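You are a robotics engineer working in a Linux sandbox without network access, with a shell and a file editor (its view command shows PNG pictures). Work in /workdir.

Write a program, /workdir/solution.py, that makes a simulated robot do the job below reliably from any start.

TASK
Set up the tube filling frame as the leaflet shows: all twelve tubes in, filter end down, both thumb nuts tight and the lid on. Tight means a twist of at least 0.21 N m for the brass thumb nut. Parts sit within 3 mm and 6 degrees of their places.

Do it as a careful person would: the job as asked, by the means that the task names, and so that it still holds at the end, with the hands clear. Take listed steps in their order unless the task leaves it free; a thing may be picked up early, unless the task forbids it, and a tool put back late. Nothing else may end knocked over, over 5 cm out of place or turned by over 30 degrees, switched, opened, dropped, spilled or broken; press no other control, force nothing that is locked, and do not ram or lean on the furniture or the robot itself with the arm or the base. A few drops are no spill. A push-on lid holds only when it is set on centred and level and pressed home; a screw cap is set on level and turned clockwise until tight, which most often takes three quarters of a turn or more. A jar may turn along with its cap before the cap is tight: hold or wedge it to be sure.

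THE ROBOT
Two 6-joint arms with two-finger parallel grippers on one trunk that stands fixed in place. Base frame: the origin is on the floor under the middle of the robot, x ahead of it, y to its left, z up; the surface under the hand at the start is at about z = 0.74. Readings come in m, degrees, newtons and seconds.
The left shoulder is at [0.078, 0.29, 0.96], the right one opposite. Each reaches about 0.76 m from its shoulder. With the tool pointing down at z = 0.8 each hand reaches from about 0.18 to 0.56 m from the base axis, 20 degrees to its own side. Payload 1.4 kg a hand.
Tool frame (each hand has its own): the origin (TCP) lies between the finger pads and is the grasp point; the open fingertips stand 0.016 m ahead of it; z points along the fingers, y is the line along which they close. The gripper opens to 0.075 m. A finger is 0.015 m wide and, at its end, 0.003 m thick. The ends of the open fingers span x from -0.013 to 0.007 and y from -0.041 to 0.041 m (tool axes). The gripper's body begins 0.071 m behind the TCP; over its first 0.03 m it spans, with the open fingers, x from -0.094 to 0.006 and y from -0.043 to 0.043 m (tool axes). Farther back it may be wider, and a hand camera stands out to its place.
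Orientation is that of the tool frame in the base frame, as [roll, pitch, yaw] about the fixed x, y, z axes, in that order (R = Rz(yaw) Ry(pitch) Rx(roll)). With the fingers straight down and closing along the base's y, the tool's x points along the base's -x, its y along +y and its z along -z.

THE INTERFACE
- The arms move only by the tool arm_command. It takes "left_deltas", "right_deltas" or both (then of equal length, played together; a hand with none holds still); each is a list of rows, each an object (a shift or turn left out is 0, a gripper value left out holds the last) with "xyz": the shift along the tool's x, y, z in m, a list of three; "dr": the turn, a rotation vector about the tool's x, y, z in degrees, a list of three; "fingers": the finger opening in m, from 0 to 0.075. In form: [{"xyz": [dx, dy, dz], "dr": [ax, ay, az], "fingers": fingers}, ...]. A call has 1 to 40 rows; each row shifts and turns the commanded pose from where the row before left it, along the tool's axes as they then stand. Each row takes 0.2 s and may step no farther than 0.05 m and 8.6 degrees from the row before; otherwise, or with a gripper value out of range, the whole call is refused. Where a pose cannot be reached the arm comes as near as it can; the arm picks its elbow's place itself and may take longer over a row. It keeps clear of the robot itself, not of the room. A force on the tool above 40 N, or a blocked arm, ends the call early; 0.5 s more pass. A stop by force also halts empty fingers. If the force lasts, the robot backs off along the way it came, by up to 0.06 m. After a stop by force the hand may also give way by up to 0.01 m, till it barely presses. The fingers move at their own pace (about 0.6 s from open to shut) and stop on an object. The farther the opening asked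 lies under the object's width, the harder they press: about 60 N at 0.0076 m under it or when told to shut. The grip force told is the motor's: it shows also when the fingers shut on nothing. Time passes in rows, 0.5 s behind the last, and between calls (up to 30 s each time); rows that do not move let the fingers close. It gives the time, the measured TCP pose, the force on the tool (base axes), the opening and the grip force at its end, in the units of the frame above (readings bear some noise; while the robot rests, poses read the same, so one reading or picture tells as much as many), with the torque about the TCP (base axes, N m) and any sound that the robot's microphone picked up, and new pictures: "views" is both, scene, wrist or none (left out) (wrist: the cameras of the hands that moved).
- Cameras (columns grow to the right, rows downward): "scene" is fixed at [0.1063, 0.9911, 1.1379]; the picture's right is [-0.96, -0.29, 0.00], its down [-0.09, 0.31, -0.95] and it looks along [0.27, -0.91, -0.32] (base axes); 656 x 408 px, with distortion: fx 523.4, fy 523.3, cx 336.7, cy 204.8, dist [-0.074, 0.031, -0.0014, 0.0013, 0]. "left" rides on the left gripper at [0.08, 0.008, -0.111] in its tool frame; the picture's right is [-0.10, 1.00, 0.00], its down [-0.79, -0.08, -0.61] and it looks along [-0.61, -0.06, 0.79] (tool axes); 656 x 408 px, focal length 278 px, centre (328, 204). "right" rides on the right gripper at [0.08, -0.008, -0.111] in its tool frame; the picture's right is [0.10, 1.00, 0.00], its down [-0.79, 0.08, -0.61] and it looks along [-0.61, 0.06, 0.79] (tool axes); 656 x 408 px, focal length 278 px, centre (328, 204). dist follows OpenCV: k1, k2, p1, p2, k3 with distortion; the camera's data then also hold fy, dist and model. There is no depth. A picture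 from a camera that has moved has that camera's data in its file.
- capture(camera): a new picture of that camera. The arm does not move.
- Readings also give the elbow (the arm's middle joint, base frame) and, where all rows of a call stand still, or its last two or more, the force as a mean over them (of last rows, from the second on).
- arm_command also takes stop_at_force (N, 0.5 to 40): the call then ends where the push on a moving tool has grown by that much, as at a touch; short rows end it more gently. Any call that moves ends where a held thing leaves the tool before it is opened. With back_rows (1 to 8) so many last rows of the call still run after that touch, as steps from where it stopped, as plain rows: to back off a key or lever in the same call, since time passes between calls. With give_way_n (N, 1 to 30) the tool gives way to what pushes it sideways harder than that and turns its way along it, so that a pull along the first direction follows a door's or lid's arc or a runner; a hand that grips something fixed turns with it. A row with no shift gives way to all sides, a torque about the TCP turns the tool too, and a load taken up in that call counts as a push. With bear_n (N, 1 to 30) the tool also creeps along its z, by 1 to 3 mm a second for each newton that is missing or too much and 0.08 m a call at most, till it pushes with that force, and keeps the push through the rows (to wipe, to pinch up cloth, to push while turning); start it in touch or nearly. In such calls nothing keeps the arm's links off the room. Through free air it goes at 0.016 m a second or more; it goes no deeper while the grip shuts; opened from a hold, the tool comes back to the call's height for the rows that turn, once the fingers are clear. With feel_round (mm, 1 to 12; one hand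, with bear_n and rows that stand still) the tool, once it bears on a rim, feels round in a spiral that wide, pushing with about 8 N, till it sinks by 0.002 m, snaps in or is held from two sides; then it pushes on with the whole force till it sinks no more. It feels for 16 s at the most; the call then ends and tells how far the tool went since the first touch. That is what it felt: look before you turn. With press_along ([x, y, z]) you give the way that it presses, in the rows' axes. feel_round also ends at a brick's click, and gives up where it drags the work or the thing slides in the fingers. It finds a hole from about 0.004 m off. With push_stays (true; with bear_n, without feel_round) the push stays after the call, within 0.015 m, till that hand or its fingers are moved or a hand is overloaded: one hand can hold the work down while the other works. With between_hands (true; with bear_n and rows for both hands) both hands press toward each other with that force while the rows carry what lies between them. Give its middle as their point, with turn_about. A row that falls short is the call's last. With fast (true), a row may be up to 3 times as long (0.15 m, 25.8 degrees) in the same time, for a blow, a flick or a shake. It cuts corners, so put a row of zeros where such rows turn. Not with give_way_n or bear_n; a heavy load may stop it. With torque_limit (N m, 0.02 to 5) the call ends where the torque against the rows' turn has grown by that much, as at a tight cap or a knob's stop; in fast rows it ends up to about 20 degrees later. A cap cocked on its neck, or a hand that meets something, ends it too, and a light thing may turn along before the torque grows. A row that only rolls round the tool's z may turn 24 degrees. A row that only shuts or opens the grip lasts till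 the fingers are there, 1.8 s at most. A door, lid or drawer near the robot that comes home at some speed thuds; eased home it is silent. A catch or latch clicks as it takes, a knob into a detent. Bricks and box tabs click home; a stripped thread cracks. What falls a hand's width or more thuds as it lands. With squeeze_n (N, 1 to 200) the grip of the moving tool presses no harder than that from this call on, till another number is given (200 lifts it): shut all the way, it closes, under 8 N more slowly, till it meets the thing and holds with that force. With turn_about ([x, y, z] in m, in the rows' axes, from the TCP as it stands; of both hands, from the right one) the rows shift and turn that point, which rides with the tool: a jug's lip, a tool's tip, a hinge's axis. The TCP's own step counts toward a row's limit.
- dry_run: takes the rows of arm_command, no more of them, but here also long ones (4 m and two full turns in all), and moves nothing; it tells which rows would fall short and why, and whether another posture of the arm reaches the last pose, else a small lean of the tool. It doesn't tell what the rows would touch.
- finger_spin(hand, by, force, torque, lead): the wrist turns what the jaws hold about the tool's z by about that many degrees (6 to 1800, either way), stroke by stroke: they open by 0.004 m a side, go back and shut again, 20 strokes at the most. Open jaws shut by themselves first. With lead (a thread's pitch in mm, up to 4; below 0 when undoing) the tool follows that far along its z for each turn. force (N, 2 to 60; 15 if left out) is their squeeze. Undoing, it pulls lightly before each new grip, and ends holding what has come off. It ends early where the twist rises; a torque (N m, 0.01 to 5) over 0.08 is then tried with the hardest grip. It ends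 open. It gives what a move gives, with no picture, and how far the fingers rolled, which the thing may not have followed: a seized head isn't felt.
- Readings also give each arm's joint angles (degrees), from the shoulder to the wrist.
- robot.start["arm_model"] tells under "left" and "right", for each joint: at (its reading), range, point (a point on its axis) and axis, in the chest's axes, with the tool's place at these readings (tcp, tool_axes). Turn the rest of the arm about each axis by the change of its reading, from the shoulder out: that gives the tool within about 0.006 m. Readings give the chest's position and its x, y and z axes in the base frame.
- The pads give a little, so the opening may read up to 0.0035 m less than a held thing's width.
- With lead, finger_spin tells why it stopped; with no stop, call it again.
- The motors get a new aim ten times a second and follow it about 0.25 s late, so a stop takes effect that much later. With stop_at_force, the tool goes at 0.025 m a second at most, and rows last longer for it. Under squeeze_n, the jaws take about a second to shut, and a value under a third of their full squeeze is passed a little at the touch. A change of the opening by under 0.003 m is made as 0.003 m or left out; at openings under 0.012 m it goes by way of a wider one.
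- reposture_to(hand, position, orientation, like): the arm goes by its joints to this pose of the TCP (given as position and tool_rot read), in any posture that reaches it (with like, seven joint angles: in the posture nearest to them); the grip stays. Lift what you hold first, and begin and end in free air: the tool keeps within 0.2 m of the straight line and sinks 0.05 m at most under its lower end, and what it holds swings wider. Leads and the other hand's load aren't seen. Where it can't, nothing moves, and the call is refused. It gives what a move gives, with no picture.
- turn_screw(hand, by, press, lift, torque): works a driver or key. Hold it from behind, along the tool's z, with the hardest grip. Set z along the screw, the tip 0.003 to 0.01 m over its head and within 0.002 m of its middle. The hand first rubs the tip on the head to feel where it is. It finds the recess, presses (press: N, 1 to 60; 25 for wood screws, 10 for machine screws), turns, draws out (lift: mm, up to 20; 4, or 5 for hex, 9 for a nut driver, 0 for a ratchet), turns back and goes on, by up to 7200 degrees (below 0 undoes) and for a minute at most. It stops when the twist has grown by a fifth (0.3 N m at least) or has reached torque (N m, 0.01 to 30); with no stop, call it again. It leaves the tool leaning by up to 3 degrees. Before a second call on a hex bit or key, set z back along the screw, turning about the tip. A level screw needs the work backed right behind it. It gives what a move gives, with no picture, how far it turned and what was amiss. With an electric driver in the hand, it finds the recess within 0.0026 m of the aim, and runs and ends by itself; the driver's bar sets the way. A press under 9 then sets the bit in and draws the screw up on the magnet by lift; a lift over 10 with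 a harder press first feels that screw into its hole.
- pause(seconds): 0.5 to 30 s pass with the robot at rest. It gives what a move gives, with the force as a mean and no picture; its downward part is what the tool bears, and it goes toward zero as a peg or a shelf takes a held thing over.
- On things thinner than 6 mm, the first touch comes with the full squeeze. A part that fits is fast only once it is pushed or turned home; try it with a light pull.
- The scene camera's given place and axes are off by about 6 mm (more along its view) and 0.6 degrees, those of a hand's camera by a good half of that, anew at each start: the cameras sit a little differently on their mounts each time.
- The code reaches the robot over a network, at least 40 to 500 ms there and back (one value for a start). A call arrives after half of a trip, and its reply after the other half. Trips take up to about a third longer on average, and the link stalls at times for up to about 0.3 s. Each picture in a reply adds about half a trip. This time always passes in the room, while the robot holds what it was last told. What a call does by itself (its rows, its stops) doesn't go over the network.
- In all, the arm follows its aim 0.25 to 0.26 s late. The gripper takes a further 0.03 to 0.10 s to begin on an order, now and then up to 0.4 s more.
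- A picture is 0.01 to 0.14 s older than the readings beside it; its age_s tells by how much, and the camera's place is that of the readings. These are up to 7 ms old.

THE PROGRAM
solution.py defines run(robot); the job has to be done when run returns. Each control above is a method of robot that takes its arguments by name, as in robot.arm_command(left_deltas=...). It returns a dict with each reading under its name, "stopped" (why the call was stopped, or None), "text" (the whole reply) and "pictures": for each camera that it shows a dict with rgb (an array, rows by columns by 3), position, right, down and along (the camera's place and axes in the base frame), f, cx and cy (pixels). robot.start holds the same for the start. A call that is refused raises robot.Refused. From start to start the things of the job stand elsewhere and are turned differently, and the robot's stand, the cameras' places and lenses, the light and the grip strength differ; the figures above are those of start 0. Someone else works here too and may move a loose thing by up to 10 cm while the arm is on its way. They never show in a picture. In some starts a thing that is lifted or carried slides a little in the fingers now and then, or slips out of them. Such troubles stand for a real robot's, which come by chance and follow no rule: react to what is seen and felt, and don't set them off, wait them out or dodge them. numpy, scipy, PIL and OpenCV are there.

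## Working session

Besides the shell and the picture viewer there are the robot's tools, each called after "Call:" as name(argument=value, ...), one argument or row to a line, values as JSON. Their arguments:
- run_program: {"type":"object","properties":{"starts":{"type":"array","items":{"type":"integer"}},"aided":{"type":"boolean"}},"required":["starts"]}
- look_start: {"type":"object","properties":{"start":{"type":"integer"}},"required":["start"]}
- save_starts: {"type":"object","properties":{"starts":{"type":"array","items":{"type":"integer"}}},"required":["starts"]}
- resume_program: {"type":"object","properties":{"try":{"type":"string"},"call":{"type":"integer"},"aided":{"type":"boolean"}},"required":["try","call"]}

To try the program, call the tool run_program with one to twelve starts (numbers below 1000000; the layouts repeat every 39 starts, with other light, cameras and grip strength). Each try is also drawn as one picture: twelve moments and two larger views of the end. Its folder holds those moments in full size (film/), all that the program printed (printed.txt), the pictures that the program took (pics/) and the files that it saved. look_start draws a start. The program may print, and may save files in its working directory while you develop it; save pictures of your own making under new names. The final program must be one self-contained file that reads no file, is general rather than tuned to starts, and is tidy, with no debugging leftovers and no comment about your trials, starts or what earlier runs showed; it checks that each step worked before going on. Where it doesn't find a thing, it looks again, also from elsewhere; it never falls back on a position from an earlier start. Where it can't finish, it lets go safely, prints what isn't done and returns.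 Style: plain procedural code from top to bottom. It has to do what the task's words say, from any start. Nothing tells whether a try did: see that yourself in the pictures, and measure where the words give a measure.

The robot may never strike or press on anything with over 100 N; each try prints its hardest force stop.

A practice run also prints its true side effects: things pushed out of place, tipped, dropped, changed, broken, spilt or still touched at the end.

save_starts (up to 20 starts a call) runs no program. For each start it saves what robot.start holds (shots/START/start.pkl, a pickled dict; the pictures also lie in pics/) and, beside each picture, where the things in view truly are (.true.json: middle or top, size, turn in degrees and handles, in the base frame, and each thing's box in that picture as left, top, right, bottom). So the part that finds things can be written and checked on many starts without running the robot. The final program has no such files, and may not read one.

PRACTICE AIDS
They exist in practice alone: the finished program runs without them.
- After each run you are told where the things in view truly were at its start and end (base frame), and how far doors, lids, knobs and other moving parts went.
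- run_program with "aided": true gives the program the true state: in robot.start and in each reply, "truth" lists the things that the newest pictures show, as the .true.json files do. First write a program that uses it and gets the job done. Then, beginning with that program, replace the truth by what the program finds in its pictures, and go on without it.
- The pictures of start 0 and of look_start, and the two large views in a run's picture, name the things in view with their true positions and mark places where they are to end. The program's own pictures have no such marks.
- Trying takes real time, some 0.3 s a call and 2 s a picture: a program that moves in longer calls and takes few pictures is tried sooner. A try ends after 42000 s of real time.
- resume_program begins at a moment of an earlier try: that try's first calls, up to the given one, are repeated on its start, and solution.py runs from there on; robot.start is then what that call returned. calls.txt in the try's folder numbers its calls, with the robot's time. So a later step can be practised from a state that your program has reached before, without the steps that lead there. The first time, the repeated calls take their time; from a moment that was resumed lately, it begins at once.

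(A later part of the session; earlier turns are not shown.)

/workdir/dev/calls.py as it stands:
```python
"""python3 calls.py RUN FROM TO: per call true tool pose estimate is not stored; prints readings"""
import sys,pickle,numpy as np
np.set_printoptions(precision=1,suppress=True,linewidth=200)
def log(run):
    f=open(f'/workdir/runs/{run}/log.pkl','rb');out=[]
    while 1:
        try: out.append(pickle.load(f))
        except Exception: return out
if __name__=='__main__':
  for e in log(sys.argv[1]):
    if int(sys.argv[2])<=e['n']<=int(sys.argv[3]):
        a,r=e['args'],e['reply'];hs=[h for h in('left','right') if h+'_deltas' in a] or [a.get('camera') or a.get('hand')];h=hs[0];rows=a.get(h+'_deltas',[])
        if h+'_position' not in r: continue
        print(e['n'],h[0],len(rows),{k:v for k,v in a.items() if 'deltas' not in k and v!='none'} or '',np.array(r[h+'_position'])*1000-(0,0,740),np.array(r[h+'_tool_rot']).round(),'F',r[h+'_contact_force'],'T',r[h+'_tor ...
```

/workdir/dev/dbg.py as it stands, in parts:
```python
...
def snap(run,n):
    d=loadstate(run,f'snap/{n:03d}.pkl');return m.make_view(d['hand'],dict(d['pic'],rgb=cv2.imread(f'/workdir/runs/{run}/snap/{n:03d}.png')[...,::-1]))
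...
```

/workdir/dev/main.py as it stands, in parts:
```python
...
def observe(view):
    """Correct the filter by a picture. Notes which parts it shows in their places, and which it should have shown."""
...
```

```bash
cd /workdir; cat src/b_see.py
```

```text
# ---------------------------------------------------------------- shapes of the hand and the arm

# z, front edge, back edge and thickness of a finger
FINGER = np.array([(16, 7, -5, 1.4), (-12, 8, -32, 5.9), (-20, 8, -40, 8.7), (-38, 8, -60, 16.2), (-52, 8, -94, 21.9),
                   (-64, 8, -94, 25)])
# opposite corners of the left hand's body, its motor, the wrist, the camera's stalk and the camera
HAND_BOXES = (((-96, -45, -85), (6, 45, -62)), ((-94, -22, -107), (-73, 22, -85)), ((-73, -29, -150), (-15, 29, -85)),
              ((-15, -12, -130), (76, 18, -114)), ((76, -6, -132), (100, 22, -108)))
# link, centre and radius of balls that cover the arm up to the wrist
ARM_BALLS = ([(1, (0, 0, z), 50) for z in (90, 180, 264)] + [(2, (-60, 0, z), 42) for z in (20, 75, 130, 185)]
             + [(3, (0, 0, 0), 42), (3, (0, 0, 74), 38), (3, (-40, 0, 74), 36), (3, (-70, 0, 74), 36)])


def corners(low, high):
    return np.array(list(itertools.product(*zip(low, high))), float)


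def hand_pieces(hand, opening):
    """The corners of the hand's convex pieces in the tool frame."""
    pieces = [corners(*box) for box in HAND_BOXES]
    for side, i in itertools.product((-1, 1), range(len(FINGER) - 1)):
        pieces.append(np.array([(x, side * (opening / 2 + y), z) for z, front, back, thickness in FINGER[i:i + 2]
                                for x in (front, back) for y in (0, thickness)]))
    return np.array(pieces) * (1, SIDE[hand], 1)


def arm_balls(hand, angles):
    frames = link_frames(hand, angles)
    return np.stack([apply(frames[link], centre) for link, centre, _ in ARM_BALLS], -2)


# ---------------------------------------------------------------- pictures


def ramp(values, low, high):
    return np.clip((values - low) / (high - low), 0, 1)


def colour_maps(hand, rgb):
    """How well each pixel fits each colour, judged against the wood of the table."""
    logs = np.log(cv2.GaussianBlur(rgb, (0, 0), 0.7) + 8)
    tones = np.stack([logs[..., 0] - logs[..., 1], logs[..., 1] - logs[..., 2], logs[..., 1]], -1)
    few = tones[::3, ::3].reshape(-1, 3)
    for window in (0.11, 0.07, 0.05):
        wood = (abs(few[:, :2] - S["wood"][hand][:2]).max(1) < window) & (few[:, 2] > 4.2)
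        if wood.mean() > 0.03:
            S["wood"][hand] = np.median(few[wood], 0)
    red, yellow, light = np.moveaxis(tones - S["wood"][hand].astype(np.float32), -1, 0)
    blue, cold = ramp(-yellow, 0.38, 0.5), ramp(-red - yellow, 0.16, 0.34)
    glare = ramp(yellow - red, 0.04, 0.16) * ramp(light, 0.2, 0.35)
    brass = np.maximum(ramp(yellow, 0.16, 0.42), glare)
    return np.array([ramp(np.hypot(red, 0.75 * yellow), 0.17, 0.09) * ramp(light, -1.0, -0.7), blue,
                     ramp(red - yellow, 0.25, 0.55), brass, brass * ramp(light, -0.3, 0.05),
                     ramp(red + yellow, 0.1, 0.5), cold * (1 - blue) * ramp(light, -0.65, -0.3),
                     cold * (1 - blue) * ramp(light, -0.9, -0.5),
                     ramp(-light, 0.3, 0.7) * (1 - blue) * ramp(red, 0.25, 0.1), ramp(light, -1.2, 0.8),
                     np.zeros_like(red)], np.float32)


def project(view, points):
    """Pixels of points given in the camera's frame."""
    return view["focal"] * points[..., :2] / np.maximum(points[..., 2:], 5) + view["centre"]


def robot_mask(view):
    """The pixels that the robot hides, and the picture's border."""
    mask = np.ones(view["rgb"].shape[:2], np.uint8)
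    mask[4:-4, 4:-4] = 0
    to_camera = inverse(true_camera(view)[0])
    for hand in SIDE:
        pieces = apply(to_camera @ tool(hand), hand_pieces(hand, S["opening"][hand]))
        for piece in pieces[pieces[..., 2].min(1) > 15]:
            outline = cv2.convexHull(project(view, piece).round().astype(np.int32))
            cv2.fillConvexPoly(mask, outline, 1)
            cv2.polylines(mask, [outline], True, 1, 7)
    other = OTHER[view["hand"]]
    for centre, (_, _, radius) in zip(apply(to_camera, arm_balls(other, S["joints"][other])), ARM_BALLS):
        if centre[2] > 2 * radius:
            cv2.circle(mask, project(view, centre).astype(int), int(view["focal"] * radius / centre[2]), 1, -1)
    return mask > 0


def make_view(hand, picture):
    rgb = picture["rgb"].astype(np.float32)
    view = dict(hand=hand, joints=S["joints"][hand], rgb=rgb, maps=colour_maps(hand, rgb), focal=picture["f"],
                centre=np.array([picture["cx"], picture["cy"]]) - 0.5)
    view["mask"] = robot_mask(view)
    note_camera(view)
    return view


def note_camera(view):
    view["camera"], view["play"] = true_camera(view)[0], S["arms"][ARM_SLOT[view["hand"]]][PLAY].copy()


def pixel_index(view, pixels):
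    rows, columns = view["mask"].shape
    return (pixels[..., 1] + 0.5).astype(int).clip(0, rows - 1), (pixels[..., 0] + 0.5).astype(int).clip(0, columns - 1)


def edge_table(part):
    """Rows of point, tangent, the two faces' normals, outward direction, colour, solid, edge number and spacing."""
    rows, up, number = [], np.array([0.0, 0, 1]), itertools.count()

    def add(points, tangent, first, second, outward, colour, solid):
        columns = [np.broadcast_to(v, points.shape) for v in (points, tangent, first, second, outward)]
        tail = (colour, solid, next(number), length(points[1] - points[0]))
        rows.append(np.c_[np.hstack(columns), np.tile(tail, (len(points), 1))])

    def circle(count):
        angles = np.arange(count) * 2 * np.pi / count
        return np.c_[np.cos(angles), np.sin(angles), np.zeros(count)]

    for solid, (form, colour, x, y, half_x, half_y, bottom, top) in enumerate(SOLIDS[part]):
        centre, half = np.array([x, y, (bottom + top) / 2]), np.array([half_x, half_y, (top - bottom) / 2])
        if form == "rod":
            rim = circle(28 if half_x > 6 else 16)
            for end in (up, -up):
                add(centre + (rim + end) * half, np.cross(up, rim), end, rim, end + rim, colour, solid)
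            continue
        for axis, a, b in itertools.product(range(3), (-1, 1), (-1, 1)):
            along, first, second = np.eye(3)[axis], a * np.eye(3)[(axis + 1) % 3], b * np.eye(3)[(axis + 2) % 3]
            count = int(half[axis] / 2.8)
            outer = form != "wall" or (first + second)[:2] @ (x, y) > 0
            if count > 1 and outer and (form == "box" or (first + second)[2] > 0):
                steps = (np.arange(count)[:, None] + 0.5) * 2 / count - 1
                faces = (first, second, first + second) if form == "box" else (up, 0, first + second - up)
                add(centre + (first + second + steps * along) * half, along, *faces, colour, solid)
    for x, y, radius, z in HOLES.get(part, ()):
        add((x, y, z) + radius * circle(16), np.cross(up, circle(16)), up, 0, -circle(16), ANY if radius > 6 else LIGHT, 0)
    return np.vstack(rows)


def face_table(part):
    """Ten planes round each solid, a little wider than it is."""
    angles = np.arange(8) * np.pi / 4
    normals = np.r_[np.c_[np.cos(angles), np.sin(angles), np.zeros(8)], [(0, 0, 1), (0, 0, -1)]]
    offsets = []
    for form, _, x, y, half_x, half_y, bottom, top in SOLIDS[part]:
        width = np.full(8, half_x) if form == "rod" else abs(normals[:8, :2]) @ (half_x, half_y)
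        offsets.append(np.r_[width + 1.2 + normals[:8, :2] @ (x, y), top, -bottom])
    return normals, np.array(offsets)


EDGES = {part: edge_table(part) for part in SOLIDS}
FACES = {part: face_table(part) for part in SOLIDS}


def occluders(camera):
    """The faces of all solids in the camera's frame, and whose they are."""
    normals, offsets, owners = [np.zeros((0, 10, 3))], [np.zeros((0, 10))], []
    for name in S["pose"]:
        pose = inverse(camera) @ where(name)
        turned, distances = FACES[kind(name)][0] @ pose[:3, :3].T, FACES[kind(name)][1]
        normals.append(np.broadcast_to(turned, distances.shape + (3,)))
        offsets.append(distances + turned @ pose[:3, 3])
        owners += [10 * PARTS.index(name) + solid for solid in range(len(distances))]
    return np.concatenate(normals), np.concatenate(offsets), np.array(owners, int)


def hidden(blockers, points, owners):
    normals, offsets, others = blockers
    slopes = normals @ points.T
    crossings = offsets[..., None] / np.where(abs(slopes) < 1e-9, 1e-9, slopes)
    enter = np.where(slopes < 0, crossings, 0).max(1)
    leave = np.where(slopes > 0, crossings, np.inf).min(1)
    return ((enter < leave) & (enter < 1 - 1.5 / length(points)) & (others[:, None] != owners)).any(0)


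def edge_rows(name, eye):
    """The rows of the edge table that show from a point, and the flanks of round solids; for a hand, its fingers."""
    if name in SIDE:
        zs = np.arange(10.0, -50, -1.5)
        ys = S["opening"][name] / 2 + np.interp(-zs, -FINGER[:, 0], FINGER[:, 3])
        return np.array([(8, side * y, z, 0, side * rise, -1.5, *[0, side, 0] * 3, BLACK, 0, side * (9 - z // 20), 1.5)
                         for y, z, rise in zip(ys, zs, np.gradient(ys)) for side in (-1, 1)])
    table = EDGES[kind(name)].copy()
    if name == "pad" and S["parent"][name] in SIDE:
        table[:, 1] *= S["opening"][S["parent"][name]] / 56
    if S["parent"][name] is not None:
        table[table[:, 15] == PALE, 15] = PAPER
    if name == "tray":
        table = table[(table[:, 15] != ANY) | (length(eye - table[:, :3]) < 200)]
    rays = unit(eye - table[:, :3])
    rows = [table[((rays * table[:, 6:9]).sum(1) > 0.08) != ((rays * table[:, 9:12]).sum(1) > 0.08)]]
    for solid, (form, colour, x, y, radius, _, bottom, top) in enumerate(SOLIDS[kind(name)]):
        offset = eye[:2] - (x, y)
        if form == "rod" and length(offset) > radius + 25:
            zs = np.arange(bottom + 3, top - 1, 4)
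            for side in (-1, 1):
                angle = np.arctan2(offset[1], offset[0]) + side * np.arccos(radius / length(offset))
                out = (np.cos(angle), np.sin(angle), 0)
                row = np.tile((x + radius * out[0], y + radius * out[1], 0, 0, 0, 1, *out * 3, colour, solid,
                               40 + 2 * solid + (side > 0), 0), (len(zs), 1))
                row[:, 2], row[:, 18] = zs, 4 * np.cos(np.arctan2(eye[2] - zs, length(offset)))
                rows.append(row)
    return np.vstack(rows)


def outline(view, name, pose, blockers):
    """The visible edge points of a part whose pose is given in the camera's frame."""
    eye = inverse(pose)[:3, 3]
    table = edge_rows(name, eye)
    points = apply(pose, table[:, :3])
    if name not in SIDE:
        seen = (points[:, 2] > 45) & ~view["mask"][pixel_index(view, project(view, points))]
        seen[seen] = ~hidden(blockers, points[seen], 10 * PARTS.index(name) + table[seen, 16])
        table, points = table[seen], points[seen]
    planes = np.cross(table[:, 3:6], table[:, :3] - eye)
    planes *= np.sign((planes * table[:, 12:15]).sum(1))[:, None]
    normals = planes @ pose[:2, :3].T
    scale = view["focal"] / points[:, 2]
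    slopes = planes * (scale / (length(normals) + 1e-9))[:, None]
    return dict(local=table[:, :3], points=points, pixels=project(view, points), normals=unit(normals), scale=scale,
                slopes=np.c_[np.cross(table[:, :3], slopes), slopes], colour=table[:, 15].astype(int),
                edge=table[:, 17].astype(int), weight=np.minimum(1, table[:, 18] * scale / 3))


def sample(image, pixels):
    pixels = pixels.astype(np.float32)
    return cv2.remap(image, pixels[..., 0], pixels[..., 1], cv2.INTER_CUBIC, borderMode=cv2.BORDER_REPLICATE)


def find_edges(view, line, reach):
    """How far along its normal each edge point has a step from its colour, and whether it has one."""
    steps = np.arange(-reach - 2, reach + 2.01, 0.5)
    pixels = line["pixels"][:, None] + steps[:, None] * line["normals"][:, None]
    along = line["normals"][:, None, ::-1] * (-0.8, 0.8)
    profile = np.mean([sample(view["rgb"], pixels + k * along) for k in (-1, 0, 1)], 0).clip(0, 255)
    linear = (profile / 255) ** 2.2
    slope = length(linear[:, 4:-2] - linear[:, 2:-4])
    contrast = length(profile[:, 6:-2] - profile[:, 2:-6])
    colour = view["maps"][(line["colour"][:, None], *pixel_index(view, pixels))]
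    fall = np.where(line["colour"][:, None] == ANY, 0.3, colour[:, :-8] - colour[:, 8:])
    fall = np.maximum(fall, 0.15 * colour[:, :-8] * (line["colour"][:, None] == PAPER))
    peak = (slope[:, 1:-1] >= slope[:, 2:]) & (slope[:, 1:-1] > slope[:, :-2]) & (contrast > 10) & (fall > 0.05)
    score = peak * np.minimum(contrast, 60) * np.minimum(fall, 0.5) * np.exp(-(steps[4:-4] / reach) ** 2)
    rows, best = np.arange(len(score)), score.argmax(1)
    before, middle, after = (slope[rows, best + k] for k in range(3))
    offsets = steps[4:-4][best] + 0.25 * (before - after) / np.minimum(before - 2 * middle + after, -1e-9)
    found = score.max(1) > 0
    return np.where(found, offsets, 0), found


def relative(view, name):
    """A part's pose in the camera's frame, and how that depends on the filter's state."""
    camera, camera_jacobian = true_camera(view)
    pose, jacobian = where_with_jacobian(name)
    return inverse(camera) @ pose, adjoint(inverse(pose)) @ (jacobian - camera_jacobian)


def coarse_step(view, lines, pose, covariance):
    """The likely shift of a part that lays its outlines best on its colours."""
    line = {key: np.concatenate([each[key] for each in lines]) for key in ("points", "normals", "colour")}
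    chosen = np.flatnonzero(line["colour"] != ANY)
    chosen = chosen[::max(1, len(chosen) // 110)]
    if len(chosen) < 6:
        return np.zeros(6)
    points, normals, colour = (line[key][chosen] for key in ("points", "normals", "colour"))
    local = apply(inverse(pose), points)
    motions = np.array([np.cross(axis, local) for axis in np.eye(3)] + [axis + 0 * local for axis in np.eye(3)])
    values, vectors = np.linalg.eigh(covariance)
    factor = vectors * np.sqrt(np.maximum(values, 0))
    motions = (factor.T @ (motions @ pose[:3, :3].T).reshape(6, -1)).astype(np.float32)
    random = np.random.default_rng(0)
    tries = np.r_[np.zeros((1, 6)), random.normal(size=(1500, 6)) * 1.2]
    for width in (0.5, 0.35, 0.22, 0.14, 0.09, 0.05, 0.03):
        pixels = project(view, points + (tries.astype(np.float32) @ motions).reshape(len(tries), -1, 3))
        inside, outside = (view["maps"][(colour, *pixel_index(view, pixels + k * normals))] for k in (-1.6, 1.6))
        score = np.where(colour == LIGHT, 0.3 + 1.5 * (inside - outside), inside * (1 - 0.7 * outside))
        score = np.where(view["mask"][pixel_index(view, pixels)], 0.35, score).mean(1) - 0.004 * (tries ** 2).sum(1)
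        best = tries[np.argsort(-score)[:12]]
        tries = np.r_[best, np.repeat(best, 25, 0) + random.normal(size=(300, 6)) * width]
    return factor @ best[0]


def match(view, name, pose, covariance, step, blockers, reaches):
    """Lay a part's edges on those in the picture. Gives its shift, what that tells, and the share that fits."""
    for reach in reaches:
        line = outline(view, name, pose @ to_pose(step), blockers)
        if line["weight"].sum() < 5:
            return step, None, 0.0
        offsets, found = find_edges(view, line, reach)
        found &= (line["colour"] != ANY) | (reach < 5)
        slopes, errors, start = line["slopes"], offsets, step
        members = line["edge"] == np.unique(line["edge"])[:, None]
        firmness = 1 / (0.2 ** 2 + (0.15 * line["scale"].mean()) ** 2)
        for tolerance in (reach / 2, reach / 3, reach / 4):
            weights = found * line["weight"] / 0.4 ** 2 / (1 + (errors / tolerance) ** 2) ** 2
            sums = (members * weights) @ slopes
            weighted = slopes.T * weights - (sums.T / (members @ weights + firmness)) @ (members * weights)
            information = weighted @ slopes
            step = covariance @ np.linalg.solve(np.eye(6) + information @ covariance,
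                                                weighted @ (offsets + slopes @ start))
            errors = offsets - slopes @ (step - start)
    return step, information, fitting_share(line, found & (abs(errors) < 1.0))


def fitting_share(line, fitting):
    """The share of a part's edges that fit; low also where those fail that hold it against one way of sliding."""
    weights = line["weight"] * np.where(line["colour"] == ANY, 0.5, 1)
    slopes = line["slopes"][:, 2:5] * (1 / 80, 1, 1) / line["scale"][:, None]
    kept, whole = (2 * np.eye(3) + (slopes.T * each) @ slopes for each in (weights * fitting, weights))
    return min(weights @ fitting / weights.sum(), 1.6 * np.linalg.eigvals(np.linalg.solve(whole, kept)).real.min())


def fit(view, name, needed=0.6, search=False):
    """Correct the filter by one part in one picture. Gives the share of its edges that fit, None if it is hidden."""
    camera = true_camera(view)[0]
    pose, jacobian = relative(view, name)
    covariance = jacobian @ S["cov"] @ jacobian.T
    blockers = occluders(camera)
    line = outline(view, name, pose, blockers)
    if line["weight"].sum() < 7:
        return None
    step, reaches = np.zeros(6), (3.5, 2.5, 2)
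    if name in SIDE:
        reaches = (18, 12, 7, 4, 2.5)
    elif search or np.percentile(((line["slopes"] @ covariance) * line["slopes"]).sum(1), 80) > 1.6 ** 2:
        lines = [outline(view, each, inverse(camera) @ where(each), blockers) for each in family(name)]
        step, reaches = coarse_step(view, lines, pose, covariance), (6, 5, 4, 3, 2)
        blockers = occluders(camera @ pose @ inverse(pose @ to_pose(step)))
    step, information, share = match(view, name, pose, covariance, step, blockers, reaches)
    precision = np.linalg.inv(covariance + 1e-12 * np.eye(6))
    if share < needed or step @ precision @ step > 40:
        return min(share, needed - 0.01)
    cross = S["cov"] @ jacobian.T
    shrink(cross, covariance, information)
    goal = pose @ to_pose(step)
    for _ in range(1 if length(step[3:]) < 2 else 3):
        correct(cross @ precision @ to_step(inverse(relative(view, name)[0]) @ goal))
    S["fits"][id(view), name] = (goal, information, precision @ step)
    return share


def shrink(cross, covariance, information):
    S["cov"] -= cross @ np.linalg.solve(np.eye(6) + information @ covariance, information) @ cross.T
    S["cov"] = (S["cov"] + S["cov"].T) / 2


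def revisit(view):
    """Give the filter the play that the arm had in an earlier picture."""
    age_filter(view["hand"], np.inf)
    S["arms"][ARM_SLOT[view["hand"]]][PLAY] = view["play"]


def solve_afresh(views, prior, play):
    """Run the filter anew over the fits made so far, about its present estimate, to rid it of early mistakes."""
    S["cov"][:] = 0
    S["cov"][:60, :60] = prior["cov"][:60, :60]
    for name in children(None):
        pose = where(name)
        set_pose(name, None, flat(pose[0, 3], pose[1, 3], heading(pose)), on_table(10, 30))
        for child in children(name):
            loosen(child, spread((0.3, 0.3, 1), 0.3))
    change = np.r_[prior["arms"] - S["arms"], np.zeros(6 * len(PARTS))]
    for view in views:
        slot = np.arange(60)[ARM_SLOT[view["hand"]]][PLAY]
        S["arms"][slot] = change[slot] = S["cov"][slot] = S["cov"][:, slot] = 0
        S["cov"][slot, slot] = (play * PLAY_SPREAD) ** 2
        for name in PARTS:
            if (id(view), name) in S["fits"]:
                goal, information, pull = S["fits"][id(view), name]
                pose, jacobian = relative(view, name)
                cross = S["cov"] @ jacobian.T
                miss = pull + information @ (to_step(inverse(pose) @ goal) - jacobian @ change)
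                change += cross @ np.linalg.solve(np.eye(6) + information @ jacobian @ cross, miss)
                shrink(cross, jacobian @ cross, information)
    correct(change)


def remember():
    return {key: S[key].copy() for key in ("arms", "cov", "pose", "parent", "fits")}


def probes(name, rest):
    """Points on a resting part's colour, and points round it (x, y, outward x and y, near and far height)."""
    _, colour, x, y, half_x, half_y, bottom, top = SOLIDS[kind(name)][0]
    box = apply(rest, corners((x - half_x, y - half_y, bottom), (x + half_x, y + half_y, top)))
    (x, y, _), half, top = box.mean(0), np.ptp(box, axis=0) / 2, box[:, 2].max()
    xs, ys = (np.linspace(-1, 1, 2 + int(h / 12)) * max(0.62 * h, h - 6) if h > 5 else [0] for h in half[:2])
    inside = [(x + u, y + v, top - 1) for u in xs for v in ys]
    if half[2] > 20:
        inside += [(x, y, z) for z in np.linspace(5, top - 12, 6)]
    around = [(x + u, y + k * (half[1] + 7), 0, k, 0, top) for u in xs for k in (-1, 1)]
    around += [(x + k * (half[0] + 7), y + v, k, 0, 0, top) for v in ys for k in (-1, 1)]
    return colour, np.array(inside), np.array(around)


def tube_probes(places, gaps):
    return (PALE, np.array([(x, y, z) for x, y in places for z in (45, 70, 98)]),
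            np.array([(x, y, 0, 0, 60, 60) for x, y in gaps]))


def known_pixels(view, skip):
    """The pixels that the robot or parts other than these hide."""
    mask = view["mask"].astype(np.uint8)
    to_camera = inverse(true_camera(view)[0])
    for name in S["pose"]:
        for _, _, x, y, half_x, half_y, bottom, top in SOLIDS[kind(name)] if name not in skip else ():
            box = corners((x - half_x, y - half_y, bottom), (x + half_x, y + half_y, top))
            box = apply(to_camera @ where(name), box)
            if box[:, 2].min() > 20:
                hull = cv2.convexHull(project(view, box).round().astype(np.int32))
                cv2.fillConvexPoly(mask, hull, 1)
                cv2.polylines(mask, [hull], True, 1, 2)
    return mask > 0


def colour_score(views, masks, tries, colour, inside, around, wood_share=0.0):
    """How well parts at these places (x, y, yaw) agree with the colours of the pictures."""
    poses, sums = flat(*tries.T).astype(np.float32), np.zeros((4, len(tries)))
    backs = inverse(poses)
    for view, mask in zip(views, masks):
        seen_from = inverse(view["camera"]).astype(np.float32) @ poses
        facing = ((apply(backs, view["camera"][:3, 3])[:, None, :2] - around[:, :2]) * around[:, 2:4]).sum(2) > 0
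        ring = np.dstack([np.tile(around[:, :2], (len(tries), 1, 1)), np.where(facing, around[:, 4], around[:, 5])])
        on, off = (pixel_index(view, project(view, apply(seen_from, points))) for points in (inside, ring))
        clear = (1 - view["maps"][colour][off]) * (1 - wood_share + wood_share * view["maps"][WOOD][off])
        weight = np.minimum(1, 400 / length(seen_from[:, :3, 3])) ** 3
        sums += weight * np.array([(view["maps"][colour][on] * ~mask[on]).mean(1), (~mask[on]).mean(1),
                                   (clear * ~mask[off]).mean(1), (~mask[off]).mean(1)])
    return sums[0] / (sums[1] + 0.4 * np.maximum(1 - sums[1], 0.3)) * (sums[2] + 0.06) / (sums[3] + 0.1)


def candidates(views, name, rest, near, radius):
    """Likely poses of a part on the table by its colour, best first. The rack is known by its tubes."""
    if name == "rack" and not children(name):
        return []
    if name == "rack":
        places = np.array([S["pose"][tube][:2, 3] for tube in children(name)])
        pattern = tube_probes(places, [(x, y) for x in (-112, -96, -64, -32, 0, 32, 64, 96, 112) for y in (-18, 18)])
    else:
        pattern = probes(name, rest) + (0.6,)
    masks, spots = [known_pixels(view, family(name)) for view in views], []
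    for view, mask in zip(views, masks):
        camera, (rows, columns) = view["camera"], np.nonzero((view["maps"][pattern[0]] > 0.6) & ~mask)
        rays = np.c_[(np.c_[columns, rows] - view["centre"]) / view["focal"], np.ones(len(rows))] @ camera[:3, :3].T
        hits = camera[:2, 3] + rays[:, :2] * (camera[2, 3] - pattern[1][:, 2].mean()) / np.maximum(-rays[:, 2:], 1e-3)
        spots.append(hits[(length(hits - near) < radius) & (length(hits - camera[:2, 3]) < 2.2 * camera[2, 3])])
    spots = np.vstack(spots)
    if S["inland"] is not None:
        spots = spots[S["inland"][cells(spots)] > (0 if name == "rack" else -35)]
    spots = np.unique((spots / 4).round() @ (1, 1j)) * 4
    if len(spots) < 4:
        return []
    random = np.random.default_rng(0)
    spots = np.c_[spots.real, spots.imag, np.zeros(len(spots))]
    if name == "rack":
        single = tube_probes([(0, 0)], [(-11, 0), (11, 0), (0, -11), (0, 11)])
        spots = spots[np.argsort(-colour_score(views, masks, spots, *single))[:80]]
    tries = spots[random.integers(len(spots), size=8000)] + random.uniform(-np.pi, np.pi, (8000, 1)) * (0, 0, 1)
    if name == "rack":
        tries[:, :2] = (flat(*tries.T) @ shift(*-places[random.integers(len(places), size=8000)].T))[:, :2, 3]
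    for width in (12, 8, 5, 3, 2, 1, 0):
        score = colour_score(views, masks, tries, *pattern)
        order, best = np.argsort(-score), []
        while len(order) and len(best) < 8:
            best.append(order[0])
            order = order[length(tries[order, :2] - tries[order[0], :2]) > 25]
        result = [flat(*tries[i]) @ rest for i in best if score[i] > max(0.35, 0.8 * score.max())]
        noise = random.normal(size=(60 * len(best), 3)) * (width, width, width / 70)
        tries = np.r_[tries[best], np.repeat(tries[best], 60, 0) + noise]
    if name == "rack" and result:
        result[1:1] = [result[0] @ shift(x) for x in (-32, 32, -64, 64)]
    return result[:7 if name == "rack" else 3]


def detect(views, name, rest=np.eye(4), near=(520, 50), radius=720):
    """Search pictures for a part that rests on the table, and take it into the filter."""
    best = (0, remember())
    if name == "rack" and name not in S["pose"]:
        set_pose(name, None, flat(-2000, 0), on_table(1, 1))
        for tube, (x, y) in zip(TUBES, RACK_HOLES):
            set_pose(tube, name, where(name) @ shift(x, y, 6), spread((0.3, 0.3, 1), 0.3))
    prepared = remember()
    for pose in candidates(views, name, rest, near, radius):
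        set_pose(name, None, pose, on_table(3, 6 if len(views) == 1 else 4))
        nearest = sorted(views, key=lambda view: length(view["camera"][:3, 3] - pose[:3, 3]))
        shares = []
        for view in nearest:
            if len(views) > 1:
                revisit(view)
            shares += [fit(view, member) for member in family(name)[::-1]]
        share = np.mean([each for each in shares if each is not None] or [0])
        if share > max(best[0], 0.7 if name == "rack" else 0.78 if len(views) == 1 else 0.55):
            best = (share, remember())
        S.update({key: value.copy() for key, value in prepared.items()})
    S.update(best[1])
    return best[0]
```

```bash
cd /workdir; cat dev/t19.py dev/sim.py dev/t55.py dev/t56.py; grep -n "" runs/037_start215/trace.txt | tail -60
```

```text
import sys
from dbg import *
run=sys.argv[1];ims=[];sc=float(sys.argv[2])
for a in sys.argv[3:]:
    n,*box=map(int,a.split(','));v=snap(run,n);m.observe(v);im=overlay(v,sc,label=str(n))
    if box: im=im[int(box[1]*sc):int(box[3]*sc),int(box[0]*sc):int(box[2]*sc)]
    ims.append(im)
mont(ims,2 if len(ims)>1 else 1,'/workdir/v/m.png')
"""kinematic dry run of the whole job on a saved survey"""
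import sys,build
from dbg import *
from mock import Mock
import types,traceback
def first(run):
    import glob,os
    c=sorted(int(os.path.basename(f)[:-4]) for f in glob.glob(f'/workdir/runs/{run}/ck/*.pkl'))
    return f'ck/{c[0]}.pkl' if c else 'end.pkl'
def dry(run,verbose=0,tubes=True):
    loadstate(run,first(run));m.S['lead']={};m.S['hold']={};R=Mock(m,0);S=m.S;S.update(robot=R,doubted=set(),last={},random=np.random.default_rng(0))
    for h in m.SIDE:
        P=m.link_frames(h,S['joints'][h])[6];R.r[h+'_position']=list((P[:3,3]+(0,0,740))/1000);R.r[h+'_tool_rot']=list(m.Rotation.from_matrix(P[:3,:3]).as_euler('xyz',degrees=True));R.r[h+'_opening']=0
    m.FRICTION[:]=0;m.STIFFNESS[:]=10**8;m.note_readings(R.r);S['aim']=dict(S['joints']);S['bias']={h:np.zeros(6) for h in m.SIDE};S['slack']={h:np.zeros(6) for h in m.SIDE}
    log=[]
    m.make_view=lambda h,p:dict(hand=h)
    def observe(v): v.update(shown=set(m.PARTS),hidden=set());return v
    m.observe=observe
    def grip(h,n): R.r[h+'_opening']=m.WIDTH[m.kind(n)]/1000;S['opening'][h]=m.WIDTH[m.kind(n)]
    m.grip=grip
    def wrap(name,f):
        o=ORIG.setdefault(name,getattr(m,name))
        def g(*a,**k):
            r=o(*a,**k);t=f(r,*a)
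            if t: log.append(t)
            return r
        setattr(m,name,g)
    wrap('draw_in',lambda r,n:'draw')
    wrap('tow',lambda r,n,p,w,pa:f'tow:{n}{len(pa)*12-12}')
    wrap('put_on_table',lambda r,h,n,*a:f'stage:{h[0]}{n}')
    wrap('put_in_frame',lambda r,h,n:r and m.kind(n)!='tube' and f'{h[0]}:{n}'+(f'(drop{S["drop"]:.0f})' if S.get("drop") else ''))
    o=ORIG.setdefault('let_go',m.let_go)
    def let_go(h,n,par,pose,dev): S['drop']=max(0,round(m.where(n)[2,3]-pose[2,3]));return o(h,n,par,pose,dev)
    m.let_go=let_go
    t=time.time();ims=[topview(run)];ok=True
    try:
        m.persist(m.station_base);log.append(f'st{m.station_costs(m.where("base")[None])[0]:.1f}');b=m.where('base');ims=None
        for n in ['pad','block']+['tube']*12+m.SLEEVES+['tray']+m.NUTS+['lid']:
            m.persist(m.advance,m.next_tube() if n=='tube' else n)
            if n in m.NUTS and hasattr(m,'stroke_plan'):
                h,poses=m.stroke_plan(n)[1:];log.append(f'{h[0]}{len(poses)}');S['pose'][n][2,3]=134
    except Exception as e:
        ok=False;log.append(f'FAIL {n if "n" in dir() else ""} {e}')
        if verbose or not isinstance(e,RuntimeError): traceback.print_exc()
    print(run,f'{time.time()-t:.0f}s {R.calls}c',' '.join(log),flush=True)
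    fin=topview(run);pickle.dump({k:v for k,v in S.items() if k!='robot'},open('/tmp/simend.pkl','wb'));b=m.where('base');loadstate(run,first(run))
    return topview(run,[('base',b,(255,255,255))]) if ok else fin
ORIG={}
if __name__=='__main__':
    mont([dry(r,len(sys.argv)==2) for r in sys.argv[1:]],2,'/workdir/v/m.png')
import build
from dbg import *
for run in ['037_start231','037_start228','037_start217']:
    loadstate(run);n='nut 2';c,h,T=m.stroke_plan(n);print(run,planar(n),c,h,0 if T is None else len(T))
    if h:
        P=m.shift(*m.where(n)[:3,3])@T;A=m.true_joints(h,P);print(np.degrees(A[[0,len(A)//2,-1]]),np.degrees(m.angles_now(h)))
        for z in (0,12,30,50,80): Q=m.shift(0,0,z)@P[0];a=m.true_joints(h,Q);print(z,np.degrees(a),np.degrees(m.joint_room(h,a)),[m.crowding(h,a[None],m.hand_points(h,39),m.obstacles(),l)[0] for l in (0,1,2)])
"""pushes per seated part, with the tool's tilt and reach"""
import sys,re,pickle
from dbg import *
from t53 import calls
for run in sys.argv[1:]:
    C={c['n']:c['reply'] for c in calls(run)};out=[];cur=None
    for l in open(f'/workdir/runs/{run}/trace.txt'):
        w=l.split()
        if len(w)<5: continue
        if w[3]=='thread':
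            r=C[int(w[0][1:])];h=w[4];R=m.Rotation.from_euler('xyz',r[h+'_tool_rot'],degrees=True).as_matrix();p=np.array(r[h+'_position'])*1000
            cur=[w[5][0]+h[0].upper()*(w[5]!='tube'),0,round(np.degrees(np.arccos(-R[2,2]))),round(m.length(p[:2]-m.SHOULDER[h][:2,3]))];out.append(cur)
        if w[3]=='err' and cur: cur[1]+=.5
    print(run[-3:],' '.join(f'{a}{int(n)}({t},{d})' for a,n,t,d in out))
652:c771 p300 t1521    detect (,,,) nut 2 <0,0,0> [ 765.  -197.6] 360
653:c771 p300 t1521     = 0
654:c772 p301 t1524     see l 4 bad:  
655:c772 p301 t1524    detect (,,,) nut 2 <0,0,0> [ 765.  -197.6] 760
656:c772 p301 t1524     = 0
657:c773 p302 t1528     see l 6 bad:  
658:c773 p302 t1528    detect (,,,) nut 2 <0,0,0> [ 765.  -197.6] 760
659:c773 p302 t1528     = 0
660:c774 p303 t1532     see l 9 bad:  
661:c774 p303 t1532    detect (,,,) nut 2 <0,0,0> [ 765.  -197.6] 760
662:c774 p303 t1532     = 0
663:c775 p304 t1535     see l 1 bad:  
664:c775 p304 t1535    detect (,,,) nut 2 <0,0,0> [ 765.  -197.6] 760
665:c775 p304 t1535     = 0
666:c776 p305 t1539     see r 0 bad:  
667:c776 p305 t1539    detect (,,,) nut 2 <0,0,0> [ 765.  -197.6] 760
668:c776 p305 t1539     = 0
669:c777 p306 t1542     see l 8 bad:  
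670:c777 p306 t1542    detect (,,,) nut 2 <0,0,0> [ 765.  -197.6] 760
671:c777 p306 t1542     = 0
672:c777 p306 t1542    RAISE the nut is nowhere to be seen
673:c777 p306 t1542   PRINT Trying again: the nut is nowhere to be seen
674:c777 p306 t1542   recover
675:c779 p306 t1545   search nut 2
676:c780 p307 t1549     see r 0 bad:  
677:c781 p308 t1552     see r 2 bad:  
678:c781 p308 t1552    detect (,) nut 2 <0,0,0> [ 765.  -197.6] 170
679:c781 p308 t1552     = 0
680:c782 p309 t1554     see r 3 bad:  
681:c782 p309 t1554    detect (,,) nut 2 <0,0,0> [ 765.  -197.6] 170
682:c782 p309 t1554     = 0
683:c783 p310 t1558     see r 0 bad:  
684:c783 p310 t1558    detect (,,,) nut 2 <0,0,0> [ 765.  -197.6] 220
685:c783 p310 t1558     = 0
686:c784 p311 t1561     see r 3 bad:  
687:c784 p311 t1561    detect (,,,) nut 2 <0,0,0> [ 765.  -197.6] 280
688:c784 p311 t1561     = 0
689:c785 p312 t1564     see r 0 bad:  
690:c785 p312 t1564    detect (,,,) nut 2 <0,0,0> [ 765.  -197.6] 360
691:c785 p312 t1564     = 0
692:c786 p313 t1568     see r 0 bad:  
693:c786 p313 t1568    detect (,,,) nut 2 <0,0,0> [ 765.  -197.6] 760
694:c786 p313 t1568     = 0
695:c787 p314 t1574     see l 1 bad:  
696:c787 p314 t1574    detect (,,,) nut 2 <0,0,0> [ 765.  -197.6] 760
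697:c787 p314 t1574     = 0
698:c788 p315 t1580     see l 14 bad: nut1 t1 t2 t4 
699:c788 p315 t1580    detect (,,,) nut 2 <0,0,0> [ 765.  -197.6] 760
700:c788 p315 t1580     = 0
701:c789 p316 t1586     see l 2 bad: block pad s2 t3 t7 
702:c789 p316 t1586    detect (,,,) nut 2 <0,0,0> [ 765.  -197.6] 760
703:c789 p316 t1586     = 0
704:c790 p317 t1591     see r 9 bad: t3 t7 
705:c790 p317 t1591    detect (,,,) nut 2 <0,0,0> [ 765.  -197.6] 760
706:c790 p317 t1591     = 0
707:c791 p318 t1595     see r 13 bad: t3 t7 
708:c791 p318 t1595    detect (,,,) nut 2 <0,0,0> [ 765.  -197.6] 760
709:c791 p318 t1595     = 0
710:c791 p318 t1595    RAISE the nut is nowhere to be seen
711:c791 p318 t1595   PRINT Trying again: the nut is nowhere to be seen
```

```bash
cd /workdir/dev; grep -n "draw_in" -A14 ../runs/037_start215/trace.txt | head -60; python3 calls.py 037_start215 722 733; python3 t19.py 037_start215 1 265 266 267 268 269 270
```

```text
539:c721 p265 t1369   draw_in nut 2
540-c722 p266 t1373     see r 6 bad: base 
541-c727 p266 t1384    grip right nut 2
542-c728 p266 t1387     = None open 28.5 grip 15.7 F [-2.0, 0.3, 3.0] T [0.05, 0.08, 0.0]
543-c729 p266 t1391      ! stopped in row 9 (right hand): the held thing left the tool; the commanded pose is now the measured one
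544-c729 p266 t1391    RAISE stopped in row 9 (right hand): the held thing left the tool; the comma
545-c729 p266 t1391   PRINT Trying again: stopped in row 9 (right hand): the h
546-c729 p266 t1391   recover
547:c731 p266 t1395   draw_in nut 2
548-c732 p267 t1397    detect ({}) base <0,0,0> [516.6 189.5] 130
549-c732 p267 t1397     = 0
550-c732 p267 t1397    detect ({}) nut 2 <0,0,0> [ 765.  -197.6] 130
551-c732 p267 t1397     = 0
552-c732 p267 t1397     see r 5 bad: base nut2 
553-c732 p267 t1397    locate nut 2
554-c734 p269 t1402     detect ({}) nut 2 <0,0,0> [ 765.  -197.6] 130
555-c734 p269 t1402      = 0
556-c734 p269 t1402      see r 0 bad: nut2 
557-c735 p270 t1406     detect ({}) nut 2 <0,0,0> [ 765.  -197.6] 130
558-c735 p270 t1406      = 0
559-c735 p270 t1406      see r 4 bad: nut2 t7 
560-c735 p270 t1406     forget nut 2
561-c735 p270 t1406     search nut 2
722 r 16 {'views': 'wrist'} [ 738.  -217.7   99. ] [-136.   42. -107.] F [-7.0, -1.4, 2.1] T [-0.01, 0.09, 0.04] o37.8 0.1 
723 r 10  [ 740.5 -220.3   23.5] [-137.   43. -108.] F [-2.2, -0.2, 1.5] T [-0.06, 0.08, -0.01] o37.8 0.0 
724 r 1  [ 739.4 -218.6   23.2] [-137.   43. -108.] F [5.6, 1.1, -2.1] T [-0.06, 0.06, -0.01] o37.8 0.1 
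725 r 6  [ 740.7 -217.1   13.3] [-136.   42. -107.] F [-5.4, -1.7, 3.1] T [0.07, 0.08, 0.01] o37.8 0.1 
726 r 11  [ 765.9 -216.3   15.3] [-135.   43. -107.] F [-10.1, -1.5, 2.0] T [0.01, -0.09, -0.01] o37.8 0.1 
727 r 1  [ 764.8 -214.4   11.8] [-136.   43. -107.] F [-10.3, -1.4, 3.0] T [0.0, -0.02, 0.01] o37.8 0.1 
728 r 6 {'squeeze_n': 20} [ 764.5 -214.3   11.9] [-136.   42. -107.] F [-2.0, 0.3, 3.0] T [0.05, 0.08, 0.0] o28.5 15.7 
729 r 11  [ 737.3 -220.8   14.7] [-134.   42. -106.] F [0.5, 0.1, -0.1] T [-0.03, -0.01, 0.08] o0.0 9.2 stopped in row 9 (right hand): the held 
730 l 4  [407.6 202.9 219.8] [-180.   13.  165.] F [-1.6, 0.7, -2.7] T [-0.01, -0.03, -0.02] o45.6 0.1 
731 r 8  [ 737.7 -220.5   94.1] [-133.   42. -105.] F [0.3, 0.2, -2.6] T [0.02, -0.08, 0.01] o0.0 9.5 
732 r 5 {'views': 'wrist'} [ 741.7 -217.8  103.2] [-136.   43. -107.] F [-1.9, -0.8, 0.5] T [-0.06, -0.1, 0.02] o37.8 0.1 
733 r 14 {'views': 'wrist'} [ 660.9 -296.2  104.3] [-178.   36.  164.] F [4.8, 0.5, -2.0] T [-0.01, -0.08, 0.08] o0.0 9.8 Traceback (most recent call last):
  File "/workdir/dev/t19.py", line 5, in <module>
    n,*box=map(int,a.split(','));v=snap(run,n);m.observe(v);im=overlay(v,sc,label=str(n))
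                                               ~~~~~~~~~^^^
  File "/workdir/dev/main.py", line 1638, in observe
    view.update(picture(view["hand"]))
                ~~~~~~~^^^^^^^^^^^^^^
  File "/workdir/dev/main.py", line 1080, in picture
    pictures = S["robot"].capture(camera=hand)["pictures"]
               ~^^^^^^^^^
KeyError: 'robot'
```

View /workdir/v/m.png

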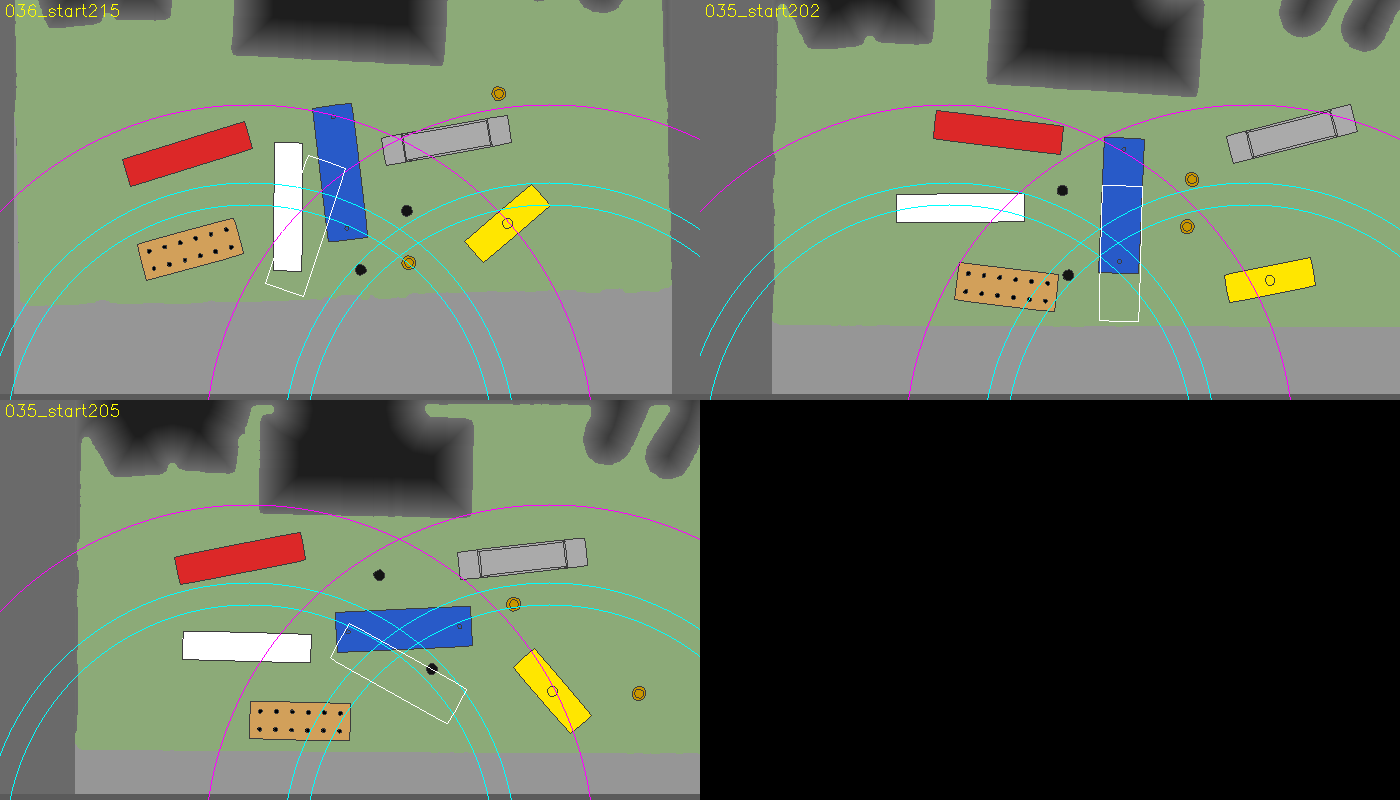

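```bash
cd /workdir/dev; python3 - <<'E'
s=open('t19.py').read()
s=s.replace("n,*box=map(int,a.split(','));v=snap(run,n);m.observe(v)","n,*box=map(int,a.split(','));v=snap(run,n);m.picture=lambda h:{};m.observe(v)")
open('t19.py','w').write(s)
E
python3 t19.py 037_start215 1 266 267 269 270
```

```text
(no output)
```

View /workdir/v/m.png

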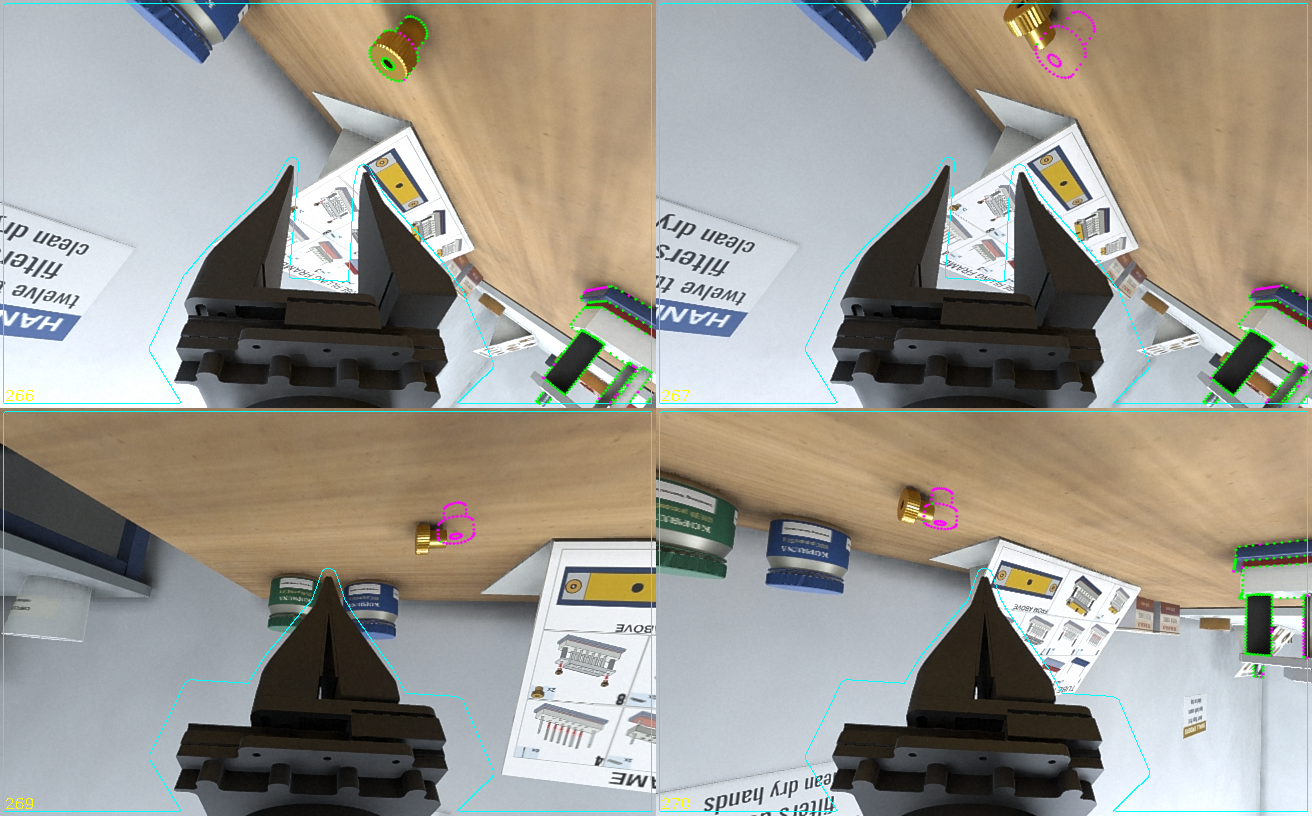

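```bash
cd /workdir/runs; for f in */trace.txt; do n=$(grep -c " pick " $f); k=$(grep -B12 "! stopped.*left the tool" $f | grep -E " pick | draw_in | tow " | tail -3 | awk '{print $4,$5,$6,$7}' | tr '\n' ';'); [ -n "$k" ] && echo "$f picks=$n $k"; done; cat */trace.txt | grep -c " pick "; ls */trace.txt | wc -l; grep -l "left the tool" */printed.txt */calls.txt 2>/dev/null | head -20; grep -h "Trying again" 03[3-7]*/trace.txt | sed 's/.*Trying again: //' | sed 's/[0-9]\+/N/g' | sort | uniq -c | sort -rn
```

```text
024_start23/trace.txt picks=7 pick left block <-1,0,23>;
027_start80/trace.txt picks=6 pick left pad <1,0,18>;
029_start9/trace.txt picks=3 tow base -112 [-1.;
035_start202/trace.txt picks=13 tow pad -112 [-1.;pick left pad <-47,0,19>;
036_start198/trace.txt picks=12 pick right lid (<0,0,28>,<0,0,28>);
037_start215/trace.txt picks=19 draw_in nut 2 ;
037_start232/trace.txt picks=19 pick left block (<27,-0,23>,<27,-0,23>);
426
49
018_start0/printed.txt
022_start0/printed.txt
      8 the nut is nowhere to be seen
      5 the tray is out of reach
      5 the pad doesn't sit in the hand as i
      5 the nut is out of reach
      5 the left arm can't reach there
      5 the base is nowhere to be seen
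      5 no hand can turn the nut
      5 no free air over the left hand's goa
      4 the fingers met N mm instead of the 
      4 the fingers met N mm instead of the
      4 no room to set the pad down
      2 stopped in row N (right hand): the h
      2 stopped in row N (left hand): the he
      2 stopped in row N (left hand): the fo
      1 the tube doesn't go onto its place
```

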